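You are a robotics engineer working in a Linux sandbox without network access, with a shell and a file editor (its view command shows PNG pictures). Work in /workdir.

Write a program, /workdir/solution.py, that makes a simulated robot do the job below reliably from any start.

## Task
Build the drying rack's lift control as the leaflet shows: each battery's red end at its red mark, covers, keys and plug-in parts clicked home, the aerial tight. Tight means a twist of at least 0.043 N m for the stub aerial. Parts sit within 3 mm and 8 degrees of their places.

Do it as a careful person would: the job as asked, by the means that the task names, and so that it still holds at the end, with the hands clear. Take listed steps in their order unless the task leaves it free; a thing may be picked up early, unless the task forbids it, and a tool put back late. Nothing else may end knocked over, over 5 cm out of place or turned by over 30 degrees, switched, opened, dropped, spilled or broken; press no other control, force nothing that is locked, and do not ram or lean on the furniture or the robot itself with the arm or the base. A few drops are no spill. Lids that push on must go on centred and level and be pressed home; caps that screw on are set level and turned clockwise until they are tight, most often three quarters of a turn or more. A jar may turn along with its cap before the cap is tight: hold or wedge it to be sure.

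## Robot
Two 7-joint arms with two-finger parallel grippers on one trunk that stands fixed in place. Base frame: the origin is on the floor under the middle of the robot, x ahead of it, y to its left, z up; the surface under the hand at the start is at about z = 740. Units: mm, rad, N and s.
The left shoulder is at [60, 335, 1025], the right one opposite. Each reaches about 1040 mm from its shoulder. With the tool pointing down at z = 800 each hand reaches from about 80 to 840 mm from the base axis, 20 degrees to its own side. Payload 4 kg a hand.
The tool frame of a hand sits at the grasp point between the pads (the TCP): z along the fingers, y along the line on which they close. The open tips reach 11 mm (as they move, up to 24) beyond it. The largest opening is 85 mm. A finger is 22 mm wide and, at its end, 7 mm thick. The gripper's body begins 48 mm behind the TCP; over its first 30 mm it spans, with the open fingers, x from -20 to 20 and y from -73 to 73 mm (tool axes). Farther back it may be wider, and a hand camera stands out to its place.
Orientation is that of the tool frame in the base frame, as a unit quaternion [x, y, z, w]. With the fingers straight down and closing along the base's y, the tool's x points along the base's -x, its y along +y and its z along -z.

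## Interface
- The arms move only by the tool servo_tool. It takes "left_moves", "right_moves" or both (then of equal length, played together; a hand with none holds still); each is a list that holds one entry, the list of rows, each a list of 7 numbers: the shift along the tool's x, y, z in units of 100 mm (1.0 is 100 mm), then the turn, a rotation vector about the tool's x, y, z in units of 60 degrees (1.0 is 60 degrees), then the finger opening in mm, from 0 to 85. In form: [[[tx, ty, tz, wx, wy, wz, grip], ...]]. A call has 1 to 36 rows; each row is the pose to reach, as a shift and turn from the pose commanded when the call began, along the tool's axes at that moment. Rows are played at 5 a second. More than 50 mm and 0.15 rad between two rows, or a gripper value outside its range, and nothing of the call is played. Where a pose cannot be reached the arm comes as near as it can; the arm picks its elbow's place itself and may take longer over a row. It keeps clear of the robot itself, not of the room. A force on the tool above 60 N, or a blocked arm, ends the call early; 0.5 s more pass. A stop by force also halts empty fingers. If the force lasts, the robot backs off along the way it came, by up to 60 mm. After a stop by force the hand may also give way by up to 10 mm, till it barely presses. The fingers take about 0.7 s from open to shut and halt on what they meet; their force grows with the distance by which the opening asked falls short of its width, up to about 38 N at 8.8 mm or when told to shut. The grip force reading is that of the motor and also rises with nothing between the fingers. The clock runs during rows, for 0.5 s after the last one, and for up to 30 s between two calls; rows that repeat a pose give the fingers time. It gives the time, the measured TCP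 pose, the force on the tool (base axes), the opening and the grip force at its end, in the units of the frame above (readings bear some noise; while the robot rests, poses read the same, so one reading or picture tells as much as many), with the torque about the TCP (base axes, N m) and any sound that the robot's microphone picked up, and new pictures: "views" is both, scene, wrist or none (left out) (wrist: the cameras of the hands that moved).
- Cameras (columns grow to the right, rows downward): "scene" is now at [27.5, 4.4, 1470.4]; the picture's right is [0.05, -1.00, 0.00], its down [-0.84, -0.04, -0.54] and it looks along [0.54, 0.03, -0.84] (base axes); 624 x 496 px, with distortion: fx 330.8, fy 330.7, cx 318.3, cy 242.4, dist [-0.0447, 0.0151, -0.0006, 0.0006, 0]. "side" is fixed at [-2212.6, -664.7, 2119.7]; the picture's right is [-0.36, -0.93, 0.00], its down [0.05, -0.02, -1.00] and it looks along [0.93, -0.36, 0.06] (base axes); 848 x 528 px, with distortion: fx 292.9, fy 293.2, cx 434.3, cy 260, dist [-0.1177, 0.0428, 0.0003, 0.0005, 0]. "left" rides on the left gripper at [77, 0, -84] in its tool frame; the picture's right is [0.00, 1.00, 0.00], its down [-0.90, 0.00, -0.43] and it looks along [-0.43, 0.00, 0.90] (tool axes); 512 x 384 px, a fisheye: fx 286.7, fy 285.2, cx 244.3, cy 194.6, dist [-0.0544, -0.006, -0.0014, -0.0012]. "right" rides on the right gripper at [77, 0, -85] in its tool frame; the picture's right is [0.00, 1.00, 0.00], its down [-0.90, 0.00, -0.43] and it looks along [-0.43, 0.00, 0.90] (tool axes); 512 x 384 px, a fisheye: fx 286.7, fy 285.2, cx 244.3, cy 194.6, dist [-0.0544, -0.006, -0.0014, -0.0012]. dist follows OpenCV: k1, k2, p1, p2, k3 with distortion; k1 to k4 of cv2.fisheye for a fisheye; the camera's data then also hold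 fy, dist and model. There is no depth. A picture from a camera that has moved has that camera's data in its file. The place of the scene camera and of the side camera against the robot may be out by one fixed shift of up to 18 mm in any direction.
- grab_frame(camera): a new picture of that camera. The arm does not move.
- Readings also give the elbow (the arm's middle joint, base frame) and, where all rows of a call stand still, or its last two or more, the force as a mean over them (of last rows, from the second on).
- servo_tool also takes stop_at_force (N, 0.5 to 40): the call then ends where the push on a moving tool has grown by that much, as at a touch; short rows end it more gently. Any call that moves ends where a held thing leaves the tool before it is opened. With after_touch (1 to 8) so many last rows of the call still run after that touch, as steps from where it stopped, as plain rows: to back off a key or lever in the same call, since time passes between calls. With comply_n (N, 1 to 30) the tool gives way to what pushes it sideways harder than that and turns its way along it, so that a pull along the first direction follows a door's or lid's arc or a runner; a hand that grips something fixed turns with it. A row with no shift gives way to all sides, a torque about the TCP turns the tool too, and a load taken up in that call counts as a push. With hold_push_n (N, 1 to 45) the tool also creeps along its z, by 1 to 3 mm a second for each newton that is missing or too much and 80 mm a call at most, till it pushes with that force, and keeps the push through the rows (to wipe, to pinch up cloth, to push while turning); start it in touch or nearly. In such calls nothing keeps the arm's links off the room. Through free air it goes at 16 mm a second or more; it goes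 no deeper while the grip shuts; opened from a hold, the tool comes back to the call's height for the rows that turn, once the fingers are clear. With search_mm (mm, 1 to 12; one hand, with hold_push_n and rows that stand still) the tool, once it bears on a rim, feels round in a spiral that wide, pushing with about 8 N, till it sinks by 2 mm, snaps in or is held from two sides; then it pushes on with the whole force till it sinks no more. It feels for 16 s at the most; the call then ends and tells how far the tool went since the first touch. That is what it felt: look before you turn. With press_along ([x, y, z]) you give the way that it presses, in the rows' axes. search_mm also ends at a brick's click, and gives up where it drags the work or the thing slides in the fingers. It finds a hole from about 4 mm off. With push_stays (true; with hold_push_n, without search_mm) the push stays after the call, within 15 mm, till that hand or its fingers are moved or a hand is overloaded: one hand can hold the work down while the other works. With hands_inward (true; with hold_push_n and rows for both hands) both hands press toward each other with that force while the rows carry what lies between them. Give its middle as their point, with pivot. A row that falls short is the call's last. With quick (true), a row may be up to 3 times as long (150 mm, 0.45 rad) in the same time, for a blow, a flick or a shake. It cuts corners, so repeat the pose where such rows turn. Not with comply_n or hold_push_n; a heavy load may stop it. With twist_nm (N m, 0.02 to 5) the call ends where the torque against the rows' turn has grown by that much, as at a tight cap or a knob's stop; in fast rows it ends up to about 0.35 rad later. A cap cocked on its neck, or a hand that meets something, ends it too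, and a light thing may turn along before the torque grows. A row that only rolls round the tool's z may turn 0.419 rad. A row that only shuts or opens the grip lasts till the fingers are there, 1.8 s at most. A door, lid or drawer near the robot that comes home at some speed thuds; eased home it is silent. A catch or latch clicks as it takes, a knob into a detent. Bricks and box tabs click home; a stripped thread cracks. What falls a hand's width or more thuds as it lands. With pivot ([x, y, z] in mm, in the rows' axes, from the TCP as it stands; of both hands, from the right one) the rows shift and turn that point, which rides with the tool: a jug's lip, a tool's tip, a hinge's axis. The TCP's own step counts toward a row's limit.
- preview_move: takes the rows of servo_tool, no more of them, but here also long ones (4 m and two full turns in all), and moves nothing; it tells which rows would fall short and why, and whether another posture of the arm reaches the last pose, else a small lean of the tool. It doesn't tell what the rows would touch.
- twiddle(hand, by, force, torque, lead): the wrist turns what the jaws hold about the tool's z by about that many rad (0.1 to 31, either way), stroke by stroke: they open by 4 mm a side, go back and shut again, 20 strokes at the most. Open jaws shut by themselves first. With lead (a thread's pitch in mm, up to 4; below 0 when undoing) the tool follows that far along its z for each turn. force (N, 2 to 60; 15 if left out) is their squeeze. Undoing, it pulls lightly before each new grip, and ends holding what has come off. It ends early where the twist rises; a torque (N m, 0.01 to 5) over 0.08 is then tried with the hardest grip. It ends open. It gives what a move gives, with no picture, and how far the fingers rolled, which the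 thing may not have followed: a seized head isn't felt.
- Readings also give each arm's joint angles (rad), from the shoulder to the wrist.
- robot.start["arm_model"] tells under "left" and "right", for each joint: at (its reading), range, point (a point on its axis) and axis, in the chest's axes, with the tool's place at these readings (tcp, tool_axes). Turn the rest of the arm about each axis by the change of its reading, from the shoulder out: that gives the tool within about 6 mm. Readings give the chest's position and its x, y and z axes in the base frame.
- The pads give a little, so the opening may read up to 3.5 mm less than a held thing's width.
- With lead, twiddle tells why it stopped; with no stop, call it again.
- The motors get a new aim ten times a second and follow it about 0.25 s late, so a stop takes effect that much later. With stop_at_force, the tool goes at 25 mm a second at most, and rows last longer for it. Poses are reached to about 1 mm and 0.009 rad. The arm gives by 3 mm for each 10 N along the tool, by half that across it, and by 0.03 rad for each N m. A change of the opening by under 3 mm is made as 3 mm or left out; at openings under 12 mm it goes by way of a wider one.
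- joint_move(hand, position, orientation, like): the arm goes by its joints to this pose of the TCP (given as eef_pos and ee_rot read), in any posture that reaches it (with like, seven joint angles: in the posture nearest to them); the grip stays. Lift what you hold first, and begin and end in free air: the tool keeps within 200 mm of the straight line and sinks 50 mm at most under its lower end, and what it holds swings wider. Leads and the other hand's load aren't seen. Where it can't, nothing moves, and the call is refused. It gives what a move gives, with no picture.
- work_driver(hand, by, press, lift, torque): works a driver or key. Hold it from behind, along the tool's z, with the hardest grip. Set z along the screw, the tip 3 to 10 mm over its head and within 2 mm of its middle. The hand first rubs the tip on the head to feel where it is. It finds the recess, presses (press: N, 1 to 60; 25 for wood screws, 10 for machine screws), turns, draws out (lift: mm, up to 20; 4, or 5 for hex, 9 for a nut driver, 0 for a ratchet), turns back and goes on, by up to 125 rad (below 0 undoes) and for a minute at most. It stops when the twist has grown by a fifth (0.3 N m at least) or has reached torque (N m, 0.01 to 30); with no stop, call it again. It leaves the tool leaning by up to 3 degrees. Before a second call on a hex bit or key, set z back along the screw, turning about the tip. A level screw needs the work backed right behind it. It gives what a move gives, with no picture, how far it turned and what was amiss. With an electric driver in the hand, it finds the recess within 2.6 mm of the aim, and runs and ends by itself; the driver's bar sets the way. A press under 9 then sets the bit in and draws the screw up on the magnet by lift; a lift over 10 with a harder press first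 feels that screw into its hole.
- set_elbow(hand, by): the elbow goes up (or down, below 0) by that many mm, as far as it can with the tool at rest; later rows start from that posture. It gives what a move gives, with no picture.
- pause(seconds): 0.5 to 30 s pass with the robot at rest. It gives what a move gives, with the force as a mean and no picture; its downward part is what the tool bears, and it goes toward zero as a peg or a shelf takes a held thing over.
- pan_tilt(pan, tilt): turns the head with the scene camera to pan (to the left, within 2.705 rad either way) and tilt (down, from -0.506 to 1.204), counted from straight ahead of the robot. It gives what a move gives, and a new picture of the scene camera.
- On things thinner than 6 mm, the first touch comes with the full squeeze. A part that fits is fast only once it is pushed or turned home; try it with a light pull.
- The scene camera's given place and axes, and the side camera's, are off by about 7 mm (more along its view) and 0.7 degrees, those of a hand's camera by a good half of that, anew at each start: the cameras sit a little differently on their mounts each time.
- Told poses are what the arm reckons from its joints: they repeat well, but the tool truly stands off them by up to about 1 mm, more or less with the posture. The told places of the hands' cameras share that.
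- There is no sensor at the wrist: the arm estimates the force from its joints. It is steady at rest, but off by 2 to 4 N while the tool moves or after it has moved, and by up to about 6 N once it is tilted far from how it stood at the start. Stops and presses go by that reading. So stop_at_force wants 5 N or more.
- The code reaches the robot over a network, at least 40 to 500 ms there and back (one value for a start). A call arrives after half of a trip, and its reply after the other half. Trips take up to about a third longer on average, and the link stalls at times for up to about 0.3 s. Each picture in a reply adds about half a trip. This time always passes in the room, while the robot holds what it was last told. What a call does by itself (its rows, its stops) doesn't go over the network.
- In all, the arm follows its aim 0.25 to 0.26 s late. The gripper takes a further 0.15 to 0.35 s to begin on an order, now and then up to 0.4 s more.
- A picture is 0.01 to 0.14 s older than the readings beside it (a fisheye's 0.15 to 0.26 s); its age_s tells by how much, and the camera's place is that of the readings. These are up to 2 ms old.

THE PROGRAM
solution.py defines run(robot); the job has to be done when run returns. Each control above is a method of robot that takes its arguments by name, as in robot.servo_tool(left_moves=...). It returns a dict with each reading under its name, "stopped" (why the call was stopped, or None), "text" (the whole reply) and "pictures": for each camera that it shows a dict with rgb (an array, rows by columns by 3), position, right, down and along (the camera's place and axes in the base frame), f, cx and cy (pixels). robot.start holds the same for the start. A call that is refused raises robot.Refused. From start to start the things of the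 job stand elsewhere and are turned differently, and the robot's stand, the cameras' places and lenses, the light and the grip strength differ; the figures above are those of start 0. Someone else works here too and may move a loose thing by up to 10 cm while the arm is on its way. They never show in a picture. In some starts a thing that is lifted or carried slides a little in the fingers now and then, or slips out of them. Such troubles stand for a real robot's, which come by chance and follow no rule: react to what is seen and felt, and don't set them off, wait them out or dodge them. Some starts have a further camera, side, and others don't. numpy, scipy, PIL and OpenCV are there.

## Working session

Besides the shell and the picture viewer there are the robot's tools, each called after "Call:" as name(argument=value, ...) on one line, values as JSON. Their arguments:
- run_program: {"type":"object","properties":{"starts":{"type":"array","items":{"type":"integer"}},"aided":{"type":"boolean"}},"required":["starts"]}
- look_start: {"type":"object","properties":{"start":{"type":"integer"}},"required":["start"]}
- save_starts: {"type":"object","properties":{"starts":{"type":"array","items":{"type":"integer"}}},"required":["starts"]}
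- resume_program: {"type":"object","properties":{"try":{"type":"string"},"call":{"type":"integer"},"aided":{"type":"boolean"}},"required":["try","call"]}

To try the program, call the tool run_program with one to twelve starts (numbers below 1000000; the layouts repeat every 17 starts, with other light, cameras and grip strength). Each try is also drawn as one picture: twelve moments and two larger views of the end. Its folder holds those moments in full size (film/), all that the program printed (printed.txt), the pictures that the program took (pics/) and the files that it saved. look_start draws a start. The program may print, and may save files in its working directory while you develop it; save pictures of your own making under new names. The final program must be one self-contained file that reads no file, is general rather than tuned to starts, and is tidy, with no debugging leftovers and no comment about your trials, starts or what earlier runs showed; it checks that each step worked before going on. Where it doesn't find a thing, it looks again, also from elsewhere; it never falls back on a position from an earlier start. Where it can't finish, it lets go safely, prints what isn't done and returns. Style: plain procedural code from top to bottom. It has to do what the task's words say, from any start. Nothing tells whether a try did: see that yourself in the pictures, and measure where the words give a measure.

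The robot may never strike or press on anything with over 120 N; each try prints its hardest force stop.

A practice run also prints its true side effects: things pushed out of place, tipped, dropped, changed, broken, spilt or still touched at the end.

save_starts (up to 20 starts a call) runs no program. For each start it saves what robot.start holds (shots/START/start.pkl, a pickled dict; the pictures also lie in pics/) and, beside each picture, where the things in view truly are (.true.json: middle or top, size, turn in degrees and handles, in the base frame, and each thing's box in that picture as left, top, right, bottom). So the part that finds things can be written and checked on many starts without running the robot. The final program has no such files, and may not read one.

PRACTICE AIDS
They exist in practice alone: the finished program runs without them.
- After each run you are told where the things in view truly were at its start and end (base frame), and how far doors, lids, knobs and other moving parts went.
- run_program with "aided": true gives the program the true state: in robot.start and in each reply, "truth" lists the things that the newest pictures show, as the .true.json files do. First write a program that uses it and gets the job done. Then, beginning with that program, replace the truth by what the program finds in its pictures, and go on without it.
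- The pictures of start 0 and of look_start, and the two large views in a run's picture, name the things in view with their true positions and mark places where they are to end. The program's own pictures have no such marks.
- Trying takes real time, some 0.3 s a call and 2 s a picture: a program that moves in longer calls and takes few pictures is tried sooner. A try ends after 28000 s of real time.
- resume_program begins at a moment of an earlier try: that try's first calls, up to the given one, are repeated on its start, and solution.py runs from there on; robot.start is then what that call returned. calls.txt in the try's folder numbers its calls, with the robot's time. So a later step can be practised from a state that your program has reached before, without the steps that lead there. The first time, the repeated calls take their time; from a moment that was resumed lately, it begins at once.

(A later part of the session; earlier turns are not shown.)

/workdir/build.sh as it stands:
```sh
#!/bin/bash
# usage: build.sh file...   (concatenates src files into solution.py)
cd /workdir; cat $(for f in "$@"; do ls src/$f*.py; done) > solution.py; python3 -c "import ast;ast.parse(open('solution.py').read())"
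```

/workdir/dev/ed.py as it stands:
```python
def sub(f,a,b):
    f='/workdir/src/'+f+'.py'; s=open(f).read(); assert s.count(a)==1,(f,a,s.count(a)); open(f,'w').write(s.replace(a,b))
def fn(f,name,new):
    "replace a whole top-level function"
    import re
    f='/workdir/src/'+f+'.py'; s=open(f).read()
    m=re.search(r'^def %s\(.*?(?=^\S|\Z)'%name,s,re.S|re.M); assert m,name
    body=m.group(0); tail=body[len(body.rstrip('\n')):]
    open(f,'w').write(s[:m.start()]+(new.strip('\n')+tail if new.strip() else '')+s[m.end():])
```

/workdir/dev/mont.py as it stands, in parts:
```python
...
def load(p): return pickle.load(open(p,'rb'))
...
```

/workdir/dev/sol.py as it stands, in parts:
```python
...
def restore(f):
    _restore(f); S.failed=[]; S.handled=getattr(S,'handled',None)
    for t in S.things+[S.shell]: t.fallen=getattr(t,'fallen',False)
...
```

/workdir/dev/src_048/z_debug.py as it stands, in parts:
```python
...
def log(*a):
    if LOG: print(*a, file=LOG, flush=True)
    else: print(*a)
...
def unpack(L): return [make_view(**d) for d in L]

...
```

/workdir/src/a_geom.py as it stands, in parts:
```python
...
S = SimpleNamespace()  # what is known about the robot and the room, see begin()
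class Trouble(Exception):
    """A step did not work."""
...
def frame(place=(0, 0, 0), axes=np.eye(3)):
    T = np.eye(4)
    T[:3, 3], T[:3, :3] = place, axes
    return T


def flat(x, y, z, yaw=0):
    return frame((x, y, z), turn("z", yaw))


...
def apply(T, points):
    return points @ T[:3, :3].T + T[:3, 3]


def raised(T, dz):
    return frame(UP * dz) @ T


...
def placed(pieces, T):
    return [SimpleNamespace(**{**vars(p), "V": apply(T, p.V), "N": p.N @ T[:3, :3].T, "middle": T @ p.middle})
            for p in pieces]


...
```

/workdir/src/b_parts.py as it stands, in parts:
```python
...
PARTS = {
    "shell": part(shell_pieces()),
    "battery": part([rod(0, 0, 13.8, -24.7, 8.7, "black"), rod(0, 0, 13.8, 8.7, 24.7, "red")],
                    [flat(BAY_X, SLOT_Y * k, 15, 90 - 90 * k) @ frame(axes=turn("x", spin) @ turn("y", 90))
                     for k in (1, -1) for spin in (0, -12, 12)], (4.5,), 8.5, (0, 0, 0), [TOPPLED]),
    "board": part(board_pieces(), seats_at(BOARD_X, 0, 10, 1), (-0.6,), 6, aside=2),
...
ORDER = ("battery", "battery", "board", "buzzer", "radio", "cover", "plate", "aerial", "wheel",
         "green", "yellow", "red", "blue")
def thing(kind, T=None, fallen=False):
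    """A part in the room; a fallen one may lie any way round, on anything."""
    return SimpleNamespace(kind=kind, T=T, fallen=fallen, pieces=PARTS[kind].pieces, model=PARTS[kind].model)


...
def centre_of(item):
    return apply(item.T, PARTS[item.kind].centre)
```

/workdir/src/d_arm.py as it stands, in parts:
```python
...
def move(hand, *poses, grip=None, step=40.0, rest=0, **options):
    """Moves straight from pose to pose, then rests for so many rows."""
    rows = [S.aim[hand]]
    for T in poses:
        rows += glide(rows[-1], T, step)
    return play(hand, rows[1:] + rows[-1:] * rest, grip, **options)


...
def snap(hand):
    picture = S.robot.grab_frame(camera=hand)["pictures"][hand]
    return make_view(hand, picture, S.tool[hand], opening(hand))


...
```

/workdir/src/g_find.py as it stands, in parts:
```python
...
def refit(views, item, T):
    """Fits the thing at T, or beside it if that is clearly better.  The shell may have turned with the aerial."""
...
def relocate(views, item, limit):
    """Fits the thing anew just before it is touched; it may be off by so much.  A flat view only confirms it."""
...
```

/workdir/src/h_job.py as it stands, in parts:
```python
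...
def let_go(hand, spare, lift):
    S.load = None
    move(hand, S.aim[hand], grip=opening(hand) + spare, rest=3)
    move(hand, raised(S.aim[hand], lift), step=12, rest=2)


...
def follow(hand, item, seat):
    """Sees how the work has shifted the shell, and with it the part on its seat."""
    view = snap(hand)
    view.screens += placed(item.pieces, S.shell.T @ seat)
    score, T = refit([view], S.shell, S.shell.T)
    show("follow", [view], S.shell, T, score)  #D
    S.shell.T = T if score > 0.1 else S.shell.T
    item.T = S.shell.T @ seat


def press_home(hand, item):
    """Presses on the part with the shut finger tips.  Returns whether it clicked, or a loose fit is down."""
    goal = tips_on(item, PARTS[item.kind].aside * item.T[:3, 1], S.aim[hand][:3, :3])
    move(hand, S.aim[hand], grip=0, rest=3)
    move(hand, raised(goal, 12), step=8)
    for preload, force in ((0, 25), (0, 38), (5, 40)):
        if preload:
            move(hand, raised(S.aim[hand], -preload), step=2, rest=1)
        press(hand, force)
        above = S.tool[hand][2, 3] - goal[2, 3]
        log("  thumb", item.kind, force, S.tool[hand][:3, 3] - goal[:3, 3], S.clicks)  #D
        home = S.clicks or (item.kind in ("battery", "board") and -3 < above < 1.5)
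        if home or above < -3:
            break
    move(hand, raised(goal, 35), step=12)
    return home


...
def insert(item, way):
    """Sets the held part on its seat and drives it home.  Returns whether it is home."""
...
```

View /workdir/pics/v.jpg

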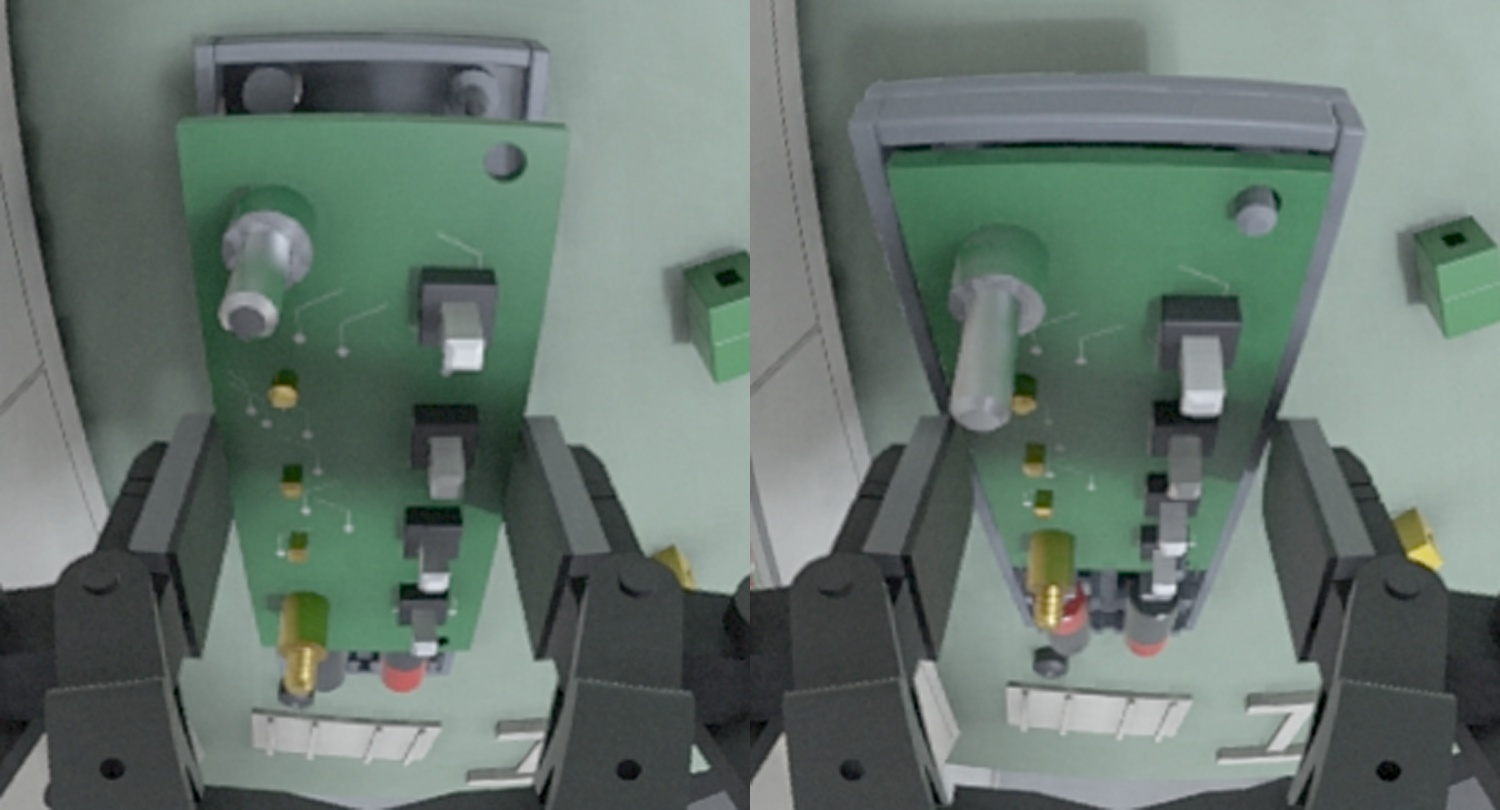

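```bash
cd /workdir; python3 - <<'EOF'
import glob,re,collections,numpy as np
D=collections.defaultdict(list)
for f in sorted(glob.glob('runs/0[34]*/log.txt')):
    n=int(f.split('/')[1][:3])
    if n<33: continue
    kind=None; last=None
    for l in open(f):
        if l.startswith('STEP'): kind=l.split()[1]
        if l.startswith('  press '): last='press'
        if 'twidd' in l: last='tw'
        if l.startswith('  follow'):
            D[kind,last].append((float(l.split()[2]),f.split('/')[1]))
for k,v in D.items():
    v.sort(); print(k,len(v),[x[0] for x in v[:6]],np.median([x[0] for x in v]), v[0][1])
EOF
sed -n 61,110p src/z_debug.py | cut -c1-230
```

```text
('battery', 'press') 87 [0.15, 0.16, 0.2, 0.25, 0.26, 0.26] 0.48 039_start82
('board', 'press') 44 [0.29, 0.32, 0.32, 0.34, 0.34, 0.34] 0.415 038_start52
('buzzer', 'press') 41 [0.17, 0.2, 0.22, 0.23, 0.24, 0.24] 0.3 037_start55
('radio', 'press') 36 [0.33, 0.34, 0.34, 0.35, 0.35, 0.36] 0.42 037_start63
('cover', 'press') 34 [0.21, 0.22, 0.33, 0.34, 0.36, 0.36] 0.405 036_start38
('plate', 'press') 33 [0.4, 0.43, 0.47, 0.47, 0.48, 0.49] 0.6 047_start68
('aerial', 'tw') 269 [0.15, 0.16, 0.17, 0.18, 0.19, 0.32] 0.5 037_start58
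('wheel', 'press') 31 [0.23, 0.23, 0.25, 0.3, 0.3, 0.32] 0.48 036_start50
('green', 'press') 32 [0.4, 0.41, 0.42, 0.45, 0.48, 0.48] 0.56 038_start51
('yellow', 'press') 32 [0.38, 0.41, 0.41, 0.45, 0.48, 0.51] 0.55 047_start85
('red', 'press') 32 [0.42, 0.52, 0.53, 0.54, 0.54, 0.55] 0.655 037_start58
('blue', 'press') 33 [0.42, 0.46, 0.46, 0.47, 0.48, 0.5] 0.56 036_start45
(None, 'tw') 17 [0.43, 0.47, 0.48, 0.49, 0.5, 0.5] 0.51 043_start68
(None, 'press') 1 [0.39] 0.39 046_start89
def from_truth(truth):
    S.table = 740.; S.things = []; S.fixtures = []; S.taken = []; S.hand = None; S.held = None; seen = set()
    for t in truth:
        key = (t["name"], tuple(t["centre"]))
        if key in seen: continue
        seen.add(key)
        if t["name"] in TRUE_KIND:
            it = thing(TRUE_KIND[t["name"]], true_frame(t)); S.things.append(it)
            if it.kind == "shell": S.shell = it
        elif t["name"] == "control leaflet":
            F = flat(*t["centre"][:2], 740, t["yaw"]); S.desk = F @ frame((0, -63 - 290, 0)); S.wall = 290 + 126; S.ends = (-260, 600)
            S.fixtures += placed([box(0, 47, 2000, 106, 0, 330)], F @ frame((0, -63, 0), turn("x", -23))) + placed([box(0, 205, 3000, 300, -500, 1500)], F)
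        elif "leaflet" not in t["name"]:
            S.fixtures += placed([box(0, 0, *t["size"][:2], -t["size"][2] / 2, t["size"][2] / 2)], flat(*t["centre"], t["yaw"]))
    for it in S.things:
        if it.kind != "battery" and it.T[2, 2] > .99 and abs(it.T[2, 3] - 740) < 1.5: it.T[2, 3] = 740

def dump(name="state"):
    d = {k: v for k, v in vars(S).items() if k != "robot"}
    d["reply"] = {k: v for k, v in d["reply"].items() if k != "pictures"}
    pickle.dump(d, open(name + ".pkl", "wb"))
def restore(f):
    vars(S).update(pickle.load(open(f, "rb")))

def pack(views): return [dict(hand=v.hand, picture=v.picture, tool=v.tool, opening=v.opening) for v in views]
def unpack(L): return [make_view(**d) for d in L]

def true_error(item, T):
    L = [t for t in (S.robot.truth or []) if TRUE_KIND.get(t["name"]) == item.kind]
    if not L: return ""
    p = PARTS[item.kind]; c = apply(T, (p.low + p.high) / 2); t = min(L, key=lambda t: norm(c - t["centre"]))
    return "ERR %s tilt %s" % (np.round(c - t["centre"], 1), t["tilt"])
def show(tag, views, item, T, score, before=None):
    before = item.T if before is None else before; c = PARTS[item.kind].centre
    R = views[0].tool[:3, :3] if tag == "hold" else np.eye(3)
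    log(" ", tag, item.kind, "%.2f" % score, "shift", (apply(T, c) - apply(before, c)) @ R, "turn", rotvec(T[:3, :3] @ before[:3, :3].T) @ R, "z %.1f" % (T[2, 3] - S.table), true_error(item, T))
    if not views or not LOG: return
    name = "%03d_%s_%s" % (S.robot.n, tag, item.kind)
    cv2.imwrite(name + ".jpg", grid([overlay(v, [(item.model, T)], apply(T, c), max(70, PARTS[item.kind].size.max() * 1.3), 400, 320) for v in views], len(views)))
    pickle.dump(dict(views=pack(views), screens=[v.screens for v in views], kind=item.kind, T=T, before=before, mount=S.mount, tint=S.tint, table=S.table, truth=S.robot.truth, todo=S.todo, taken=S.taken), open(name + ".pkl", "wb")
def keep_tour(views):
    pickle.dump(dict(views=pack(views), truth=[t for L in S.robot.truths[-len(views):] for t in L]), open("%03d_tour.pkl" % S.robot.n, "wb")); dump("%03d_state" % S.robot.n)
    S.robot.truth = [t for L in S.robot.truths[-len(views):] for t in L]
def mark_step():
    log("STEP", S.todo[0], S.robot.n); dump("state%02d" % (len(ORDER) - len(S.todo)))
_run = run
def run(robot):
    t0 = time.process_time()
    try: _run(Spy(robot))
    finally: dump(); say("calls", S.robot.n, "clock", S.reply["clock"], "cpu %.0f" % (time.process_time() - t0))
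```

```bash
cd /workdir/dev; cat sol.py; cat > t61.py <<'EOF'
# visual check of loose fits in the follow pictures
import sys, glob
from sol import *
import sol
kind = sys.argv[1]
for f in sorted(glob.glob('../runs/03[6-9]*/*_follow_shell.pkl') + glob.glob('../runs/04[07]*/*_follow_shell.pkl')):
    d = pickle.load(open(f, 'rb'))
    if d['todo'][0] != kind: continue
    n = len(ORDER) - len(d['todo'])
    try: restore(f.rsplit('/', 1)[0] + '/state%02d.pkl' % n); nxt = pickle.load(open(f.rsplit('/', 1)[0] + '/state%02d.pkl' % (n + 1), 'rb'))
    except FileNotFoundError: continue
    S.shell.T = d['T']; S.mount = d['mount']
    views = unpack(d['views'])
    seat = [s for s in PARTS[kind].seats if s[1, 3] == nxt['taken'][-1][1]][0]
    item = thing(kind, S.shell.T @ seat, True)
    views[0].screens += placed(S.shell.pieces, S.shell.T)
    score, T = refit(views, item, item.T)
    s2, T2 = refit(views, item, flat(*centre_of(item), 180) @ frame(-centre_of(item)) @ item.T)
    print(f.split('/', 2)[2][:15], '%.2f' % score, '%.1f' % norm(apply(T, PARTS[kind].centre) - centre_of(item)), 'rev %.2f' % s2, end=' | ')
EOF
export OMP_NUM_THREADS=1 OPENBLAS_NUM_THREADS=1; python3 t61.py board > /tmp/a.txt 2>&1 & python3 t61.py battery > /tmp/b.txt 2>&1; wait; cat /tmp/a.txt | sed 's/_start/s/g'; echo; echo; cat /tmp/b.txt | sed 's/_start/s/g'; grep -h "thumb battery\|press battery" ../runs/037*/log.txt | head -20
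```

```text
import glob as _g
for _f in sorted(_g.glob('/workdir/src/[a-w]_*.py'))+['/workdir/src/z_debug.py']: exec(compile(open(_f).read(),_f,'exec'))
import glob, json, sys
S.mount={h:np.eye(4) for h in HANDS}
S.clicks=0; S.load=None; S.leaflets=[]
class _R: n=0; truth=None
S.robot=_R
S.rests=[];S.clutter=[];S.tall=90
S.handled=None
_restore=restore
def restore(f):
    _restore(f); S.failed=[]; S.handled=getattr(S,'handled',None)
    for t in S.things+[S.shell]: t.fallen=getattr(t,'fallen',False)
S.shell=thing('shell')
S.failed=[]
Traceback (most recent call last):
  File "/workdir/dev/t61.py", line 13, in <module>
    views = unpack(d['views'])
  File "/workdir/src/z_debug.py", line 86, in unpack
    def unpack(L): return [make_view(**d) for d in L]
                           ~~~~~~~~~^^^^^
TypeError: make_view() got an unexpected keyword argument 'opening'


Traceback (most recent call last):
  File "/workdir/dev/t61.py", line 13, in <module>
    views = unpack(d['views'])
  File "/workdir/src/z_debug.py", line 86, in unpack
    def unpack(L): return [make_view(**d) for d in L]
                           ~~~~~~~~~^^^^^
TypeError: make_view() got an unexpected keyword argument 'opening'
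  press battery [ 0.63 -0.09 -0.07] 0
  thumb battery 25 [ 0.13 -1.01 -0.21] 0
  press battery [-0.3  -0.01 -2.23] 0
  thumb battery 25 [0.51 0.77 0.49] 0
  press battery [ 0.11  0.87 -0.16] 0
  thumb battery 25 [-0.63 -0.41  0.02] 0
  press battery [0.25 0.08 0.36] 0
  thumb battery 25 [ 0.79  0.17 -0.2 ] 0
  press battery [0.35 0.13 0.32] 0
  thumb battery 25 [ 0.49 -0.03  0.54] 0
  press battery [-0.87 -0.64 -0.48] 0
  thumb battery 25 [ 0.99 -0.9   0.38] 0
  press battery [ 0.49 -0.33  0.66] 0
  thumb battery 25 [ 0.37 -0.05 -0.39] 0
  press battery [-0.29  0.26 -0.89] 0
  thumb battery 25 [ 0.4   0.02 -0.33] 0
  press battery [0.14 0.24 0.27] 0
  thumb battery 25 [ 1.    1.12 -0.43] 0
  press battery [0.78 0.45 0.34] 0
  thumb battery 25 [ 0.41 -0.56 -1.07] 0
```

```bash
cd /workdir/dev; sed -i 's/def unpack(L): return \[make_view(\*\*d) for d in L\]/def unpack(L): return [make_view(d["hand"], d["picture"], d["tool"], d["opening"]) for d in L]/' ../src/z_debug.py
export OMP_NUM_THREADS=1 OPENBLAS_NUM_THREADS=1; python3 t61.py board > /tmp/a.txt 2>&1 & python3 t61.py battery > /tmp/b.txt 2>&1; wait; cat /tmp/a.txt | sed 's/_start/s/g'; echo; echo; cat /tmp/b.txt | sed 's/_start/s/g'
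```

```text
036s38/289 0.50 0.6 rev 0.08 | 036s39/153 0.47 0.7 rev 0.06 | 036s42/130 0.49 0.5 rev 0.06 | 036s44/221 0.49 0.4 rev 0.08 | 036s45/598 0.49 0.5 rev 0.07 | 036s47/149 0.49 0.5 rev 0.07 | 036s48/161 0.41 0.4 rev 0.06 | 036s50/243 0.51 0.3 rev 0.07 | 037s54/244 0.43 0.7 rev 0.06 | 037s55/185 0.49 0.5 rev 0.07 | 037s58/217 0.39 0.3 rev 0.06 | 037s61/254 0.44 0.7 rev 0.07 | 037s62/239 0.41 0.4 rev 0.05 | 037s63/252 0.37 0.4 rev 0.05 | 037s64/197 0.51 0.3 rev 0.06 | 037s66/269 0.47 0.6 rev 0.05 | 038s51/382 0.41 0.5 rev 0.06 | 038s52/481 0.38 0.8 rev 0.05 | 038s53/353 0.52 0.4 rev 0.06 | 038s56/354 0.50 0.4 rev 0.07 | 038s57/681 0.45 0.4 rev 0.08 | 039s68/351 0.48 0.3 rev 0.07 | 039s70/347 0.48 0.7 rev 0.07 | 039s73/433 0.48 0.6 rev 0.07 | 039s82/411 0.45 0.6 rev 0.05 | 039s84/342 0.44 0.6 rev 0.06 | 040s68/371 0.48 0.8 rev 0.07 | 040s76/306 0.51 0.8 rev 0.06 | 040s82/533 0.47 0.6 rev 0.07 | 040s86/368 0.49 0.6 rev 0.06 | 040s91/324 0.36 0.3 rev 0.07 | 047s68/271 0.51 0.6 rev 0.08 | 047s73/362 0.47 0.4 rev 0.05 | 047s84/323 0.52 0.1 rev 0.08 | 047s85/267 0.50 0.5 rev 0.07 | 047s88/254 0.47 0.7 rev 0.06 | 047s89/328 0.43 0.5 rev 0.07 | 047s92/271 0.49 0.5 rev 0.06 | 047s94/225 0.50 0.3 rev 0.07 | 

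036s38/082 0.55 1.3 rev 0.09 | 036s38/190 0.61 1.2 rev 0.08 | 036s39/086 0.49 1.1 rev 0.08 | 036s39/118 0.59 1.0 rev 0.12 | 036s41/097 0.63 1.2 rev 0.12 | 036s41/129 0.69 1.0 rev 0.08 | 036s42/076 0.53 1.1 rev 0.09 | 036s42/104 0.58 1.4 rev 0.11 | 036s44/087 0.65 1.4 rev 0.12 | 036s44/188 0.77 1.0 rev 0.09 | 036s45/275 0.62 0.6 rev 0.12 | 036s45/460 0.64 1.0 rev 0.13 | 036s46/083 0.66 0.9 rev 0.12 | 036s47/083 0.62 0.6 rev 0.08 | 036s47/119 0.52 1.9 rev 0.11 | 036s48/094 0.43 1.6 rev 0.06 | 036s48/128 0.49 1.5 rev 0.05 | 036s49/390 0.62 0.8 rev 0.09 | 036s50/089 0.64 1.1 rev 0.12 | 036s50/126 0.44 1.7 rev 0.09 | 037s54/116 0.65 1.1 rev 0.13 | 037s54/146 0.57 1.5 rev 0.11 | 037s55/100 0.69 1.0 rev 0.13 | 037s55/144 0.54 1.3 rev 0.06 | 037s58/096 0.41 1.4 rev 0.08 | 037s58/142 0.53 1.2 rev 0.09 | 037s61/093 0.52 1.2 rev 0.09 | 037s61/137 0.64 0.9 rev 0.12 | 037s62/128 0.46 1.1 rev 0.08 | 037s62/175 0.62 1.2 rev 0.12 | 037s63/164 0.51 1.5 rev 0.10 | 037s63/204 0.43 1.2 rev 0.07 | 037s64/104 0.78 0.8 rev 0.09 | 037s64/152 0.63 1.7 rev 0.13 | 037s66/087 0.56 1.7 rev 0.12 | 037s66/132 0.62 1.0 rev 0.08 | 038s51/171 0.47 1.4 rev 0.10 | 038s51/340 0.51 1.2 rev 0.11 | 038s52/206 0.48 1.4 rev 0.09 | 038s52/247 0.42 0.8 rev 0.08 | 038s53/181 0.49 1.9 rev 0.09 | 038s53/231 0.51 1.0 rev 0.10 | 038s56/197 0.46 1.2 rev 0.08 | 038s56/314 0.52 1.1 rev 0.12 | 038s57/153 0.64 1.6 rev 0.12 | 038s57/636 0.64 0.9 rev 0.14 | 038s60/064 0.60 1.4 rev 0.08 | 039s68/107 0.57 1.7 rev 0.11 | 039s68/246 0.59 1.2 rev 0.12 | 039s70/190 0.54 0.9 rev 0.11 | 039s70/232 0.75 0.4 rev 0.09 | 039s73/167 0.62 1.0 rev 0.12 | 039s73/204 0.54 1.2 rev 0.06 | 039s82/173 0.61 1.5 rev 0.15 | 039s82/219 0.68 4.9 rev 0.08 | 039s84/178 0.51 1.4 rev 0.10 | 039s84/221 0.53 1.3 rev 0.12 | 040s68/108 0.60 1.7 rev 0.11 | 040s68/331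 0.60 1.2 rev 0.12 | 040s76/142 0.58 1.3 rev 0.11 | 040s76/190 0.44 2.1 rev 0.09 | 040s82/257 0.71 0.4 rev 0.16 | 040s82/296 0.79 0.9 rev 0.10 | 040s86/194 0.68 1.1 rev 0.08 | 040s86/246 0.60 1.8 rev 0.12 | 040s89/094 0.52 1.2 rev 0.11 | 040s89/284 0.59 1.1 rev 0.07 | 040s91/082 0.44 1.6 rev 0.08 | 040s91/201 0.51 1.8 rev 0.05 | 047s68/108 0.62 1.5 rev 0.12 | 047s73/185 0.58 0.6 rev 0.11 | 047s84/210 0.45 1.5 rev 0.08 | 047s85/104 0.53 1.6 rev 0.09 | 047s88/127 0.64 2.8 rev 0.07 | 047s89/178 0.46 2.5 rev 0.12 | 047s92/099 0.55 0.7 rev 0.13 | 047s94/125 0.53 0.8 rev 0.12 | 
```

```bash
cd /workdir; grep -h -o "stopped.*" runs/0[34]*/log.txt | sed 's/[0-9.]\+/N/g; s/left\|right/H/' | sort | uniq -c | sort -rn | head -12 | cut -c1-200; for f in runs/03[6-9]*/log.txt runs/04*/log.txt; do grep -H -B4 -A1 "limit\|exceed\|overload\|above 60\|blocked" $f | cut -c1-270 | sed 's/el \[.*\] q \[[^]]*\]//'; done | head -90
```

```text
    884 stopped in row N (H hand): the force on the tool changed by as much as was asked; the commanded pose now lies on the row's line, as far along as t
    753 stopped in row N (H hand): the force on the tool changed by as much as was asked; the commanded pose now lies on the row's line, as far along as 
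    430 stopped in row N (H hand): the force on the tool changed by as much as was asked; the commanded pose now lies on the row's line, as far along as th
     74 stopped: the twist at the wrist rose to the torque asked for
     55 stopped in row N (H hand): the held thing left the tool; the commanded pose is now the measured one
      7 stopped in row N (H hand): the arm was blocked (upper arm on something outside); the commanded pose is now the measured one
      3 stopped in row N (H hand): the force on the tool passed its limit at N N (the readings are from after the stop); the commanded pose is now the mea
      1 stopped in row N (H hand): the force on the tool passed its limit at N N (the readings are from after the stop); the commanded pose is now the me
      1 stopped in row N (H hand): the force on the tool passed its limit at N N (the readings are from after the stop); the commanded pose is now the m
runs/036_start46/log.txt-  #328 grab_frame {'camera': 'left'}
runs/036_start46/log.txt-  relocate battery 0.27 shift [ 0.93 -0.34  0.  ] turn [-0.   -0.    0.53] z 7.0 ERR [ 1.1  0.3 -0. ] tilt 68
runs/036_start46/log.txt-  #329 servo l 2  [642.2, 213.7, 789.3] F [-0.3, 2.4, -1.6] g 62.4 
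runs/036_start46/log.txt-  #330 servo l 7 {'stop_at_force': 12} [642.3, 214.1, 766.7] F [-0.3, 1.5, 0.1] g 62.4 
runs/036_start46/log.txt:  #331 servo l 6  [643.1, 210.5, 774.6] F [1.8, 3.1, 0.6] g 0.0  stopped in row 2 (left hand): the force on the tool passed its limit at 60 N (the readings are from after the stop); the c
runs/036_start46/log.txt-  #332 servo l 4  [643.3, 210.0, 773.6] F [2.2, 0.4, -1.7] g 62.0 
--
runs/036_start46/log.txt-  #440 grab_frame {'camera': 'left'}
runs/036_start46/log.txt-  relocate battery 0.77 shift [-0.11 -0.54 -0.  ] turn [0.   0.   0.25] z 6.9 ERR [ 0.4 -0.2 -0.1] tilt 45
runs/036_start46/log.txt-  #441 servo l 2  [619.4, 234.9, 788.8] F [-0.5, 1.7, -0.9] g 62.4 
runs/036_start46/log.txt-  #442 servo l 7 {'stop_at_force': 12} [618.7, 235.9, 766.5] F [-0.2, 1.2, -1.7] g 62.4 
runs/036_start46/log.txt:  #443 servo l 6  [621.4, 230.6, 774.7] F [-0.8, 0.8, -0.4] g 0.0  stopped in row 3 (left hand): the force on the tool passed its limit at 60 N (the readings are from after the stop); the
runs/036_start46/log.txt-  #444 servo l 4  [621.2, 230.7, 774.6] F [-1.1, 1.2, -0.3] g 62.4 
runs/038_start56/log.txt-  #589 servo r 4  [583.1, -18.1, 815.1] F [1.2, 0.5, 1.4] g 0.0 
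runs/038_start56/log.txt-  #590 servo r 2  [588.1, -13.1, 803.3] F [0.5, 0.0, 1.2] g 0.0 
runs/038_start56/log.txt-  #591 servo r 19 {'stop_at_force': 25} [588.6, -13.2, 792.7] F [0.5, -1.8, 3.2] g 0.0  stopped in row 17 (right hand): the force on the tool changed by as much as was asked; the command
runs/038_start56/log.txt-  thumb plate 25 [0.82 0.26 1.04] 0
runs/038_start56/log.txt:  #592 servo r 26 {'stop_at_force': 38} [588.7, -13.1, 791.6] F [0.8, -1.2, 2.4] g 0.0  heard: snap stopped in row 12 (right hand): the force on the tool passed its limit at 60 N (the re
runs/038_start56/log.txt-  thumb plate 38 [ 0.92  0.36 -0.06] 1
runs/039_start68/log.txt-  #455 grab_frame {'camera': 'left'}
runs/039_start68/log.txt-  relocate buzzer 0.50 shift [-0.06 -0.26 -0.  ] turn [0.   0.   0.09] z 9.9 ERR [-0.3 -0.2 -0.1] tilt 177
runs/039_start68/log.txt-  #456 servo l 2  [369.3, 0.1, 788.9] F [0.4, 0.9, 0.2] g 26.5 
runs/039_start68/log.txt-  #457 servo l 7 {'stop_at_force': 12} [369.5, -0.2, 767.0] F [0.9, -1.2, 0.9] g 26.5 
runs/039_start68/log.txt:  #458 servo l 6  [369.5, -0.2, 768.0] F [0.1, 0.0, -0.2] g 13.7  stopped in row 1 (left hand): the force on the tool passed its limit at 60 N (the readings are from after the stop); the 
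runs/039_start68/log.txt-  #459 servo l 4  [369.1, -0.0, 798.1] F [1.3, 0.5, 0.6] g 13.7 
runs/040_start86/log.txt-  #638 servo l 4  [552.5, 36.3, 814.7] F [0.6, -0.8, 0.7] g 0.0 
runs/040_start86/log.txt-  #639 servo l 2  [557.1, 41.4, 804.3] F [-0.9, 0.4, 1.4] g 0.0 
runs/040_start86/log.txt-  #640 servo l 19 {'stop_at_force': 25} [557.3, 41.0, 792.3] F [-0.6, 0.3, 6.4] g 0.0  stopped in row 16 (left hand): the force on the tool changed by as much as was asked; the commanded 
runs/040_start86/log.txt-  thumb plate 25 [ 0.9  -0.71  0.4 ] 0
runs/040_start86/log.txt:  #641 servo l 26 {'stop_at_force': 38} [557.4, 41.4, 791.4] F [-1.7, 1.2, 3.0] g 0.0  heard: snap stopped in row 12 (left hand): the force on the tool passed its limit at 60 N (the readi
runs/040_start86/log.txt-  thumb plate 38 [ 1.   -0.31 -0.5 ] 1
```

```bash
cd /workdir; cat > /tmp/e2.py <<'EOF'
import sys; sys.path.insert(0,'/workdir/dev')
from ed import *
sub('h_job','''    S.shell.T = T if score > 0.1 else S.shell.T
    item.T = S.shell.T @ seat
''','''    if score < 0.1:
        let_go(hand, 10, 0)
        raise Trouble("the shell is not where it was")
    S.shell.T, item.T = T, T @ seat
''')
sub('h_job','''        home = S.clicks
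    let_go(hand, 4.5, 40)
''','''        home = S.clicks
    let_go(hand, 14 if kind == "board" else 4.5, 40)  # from the board, the tips have to get past the shell's walls
''')
sub('h_job','''    move(hand, raised(goal, 35), step=12)
    return home
''','''    move(hand, raised(goal, 35), step=12, rest=2)
    if home and not S.clicks:
        view = snap(hand)
        view.screens += placed(S.shell.pieces, S.shell.T)
        relocate([view], item, 4)
    return home
''')
sub('h_job','''Returns whether it clicked, or a loose fit is down."""''','''Returns whether it clicked, or a loose fit is seen to be down."""''')
EOF
python3 /tmp/e2.py; python3 dev/final.py; ./build.sh a_ b_ c_ d_ e_ f_ g_ h_ z_
```

```text
1698 lines 79290 chars
unused top: ['run']
S: {}
['aim', 'clicks', 'clutter', 'desk', 'ends', 'failed', 'foot', 'grip', 'hand', 'handled', 'held', 'leaflets', 'load', 'mount', 'reply', 'rests', 'robot', 'shell', 'table', 'taken', 'tall', 'things', 'tint', 'todo', 'tool', 'wall']
```

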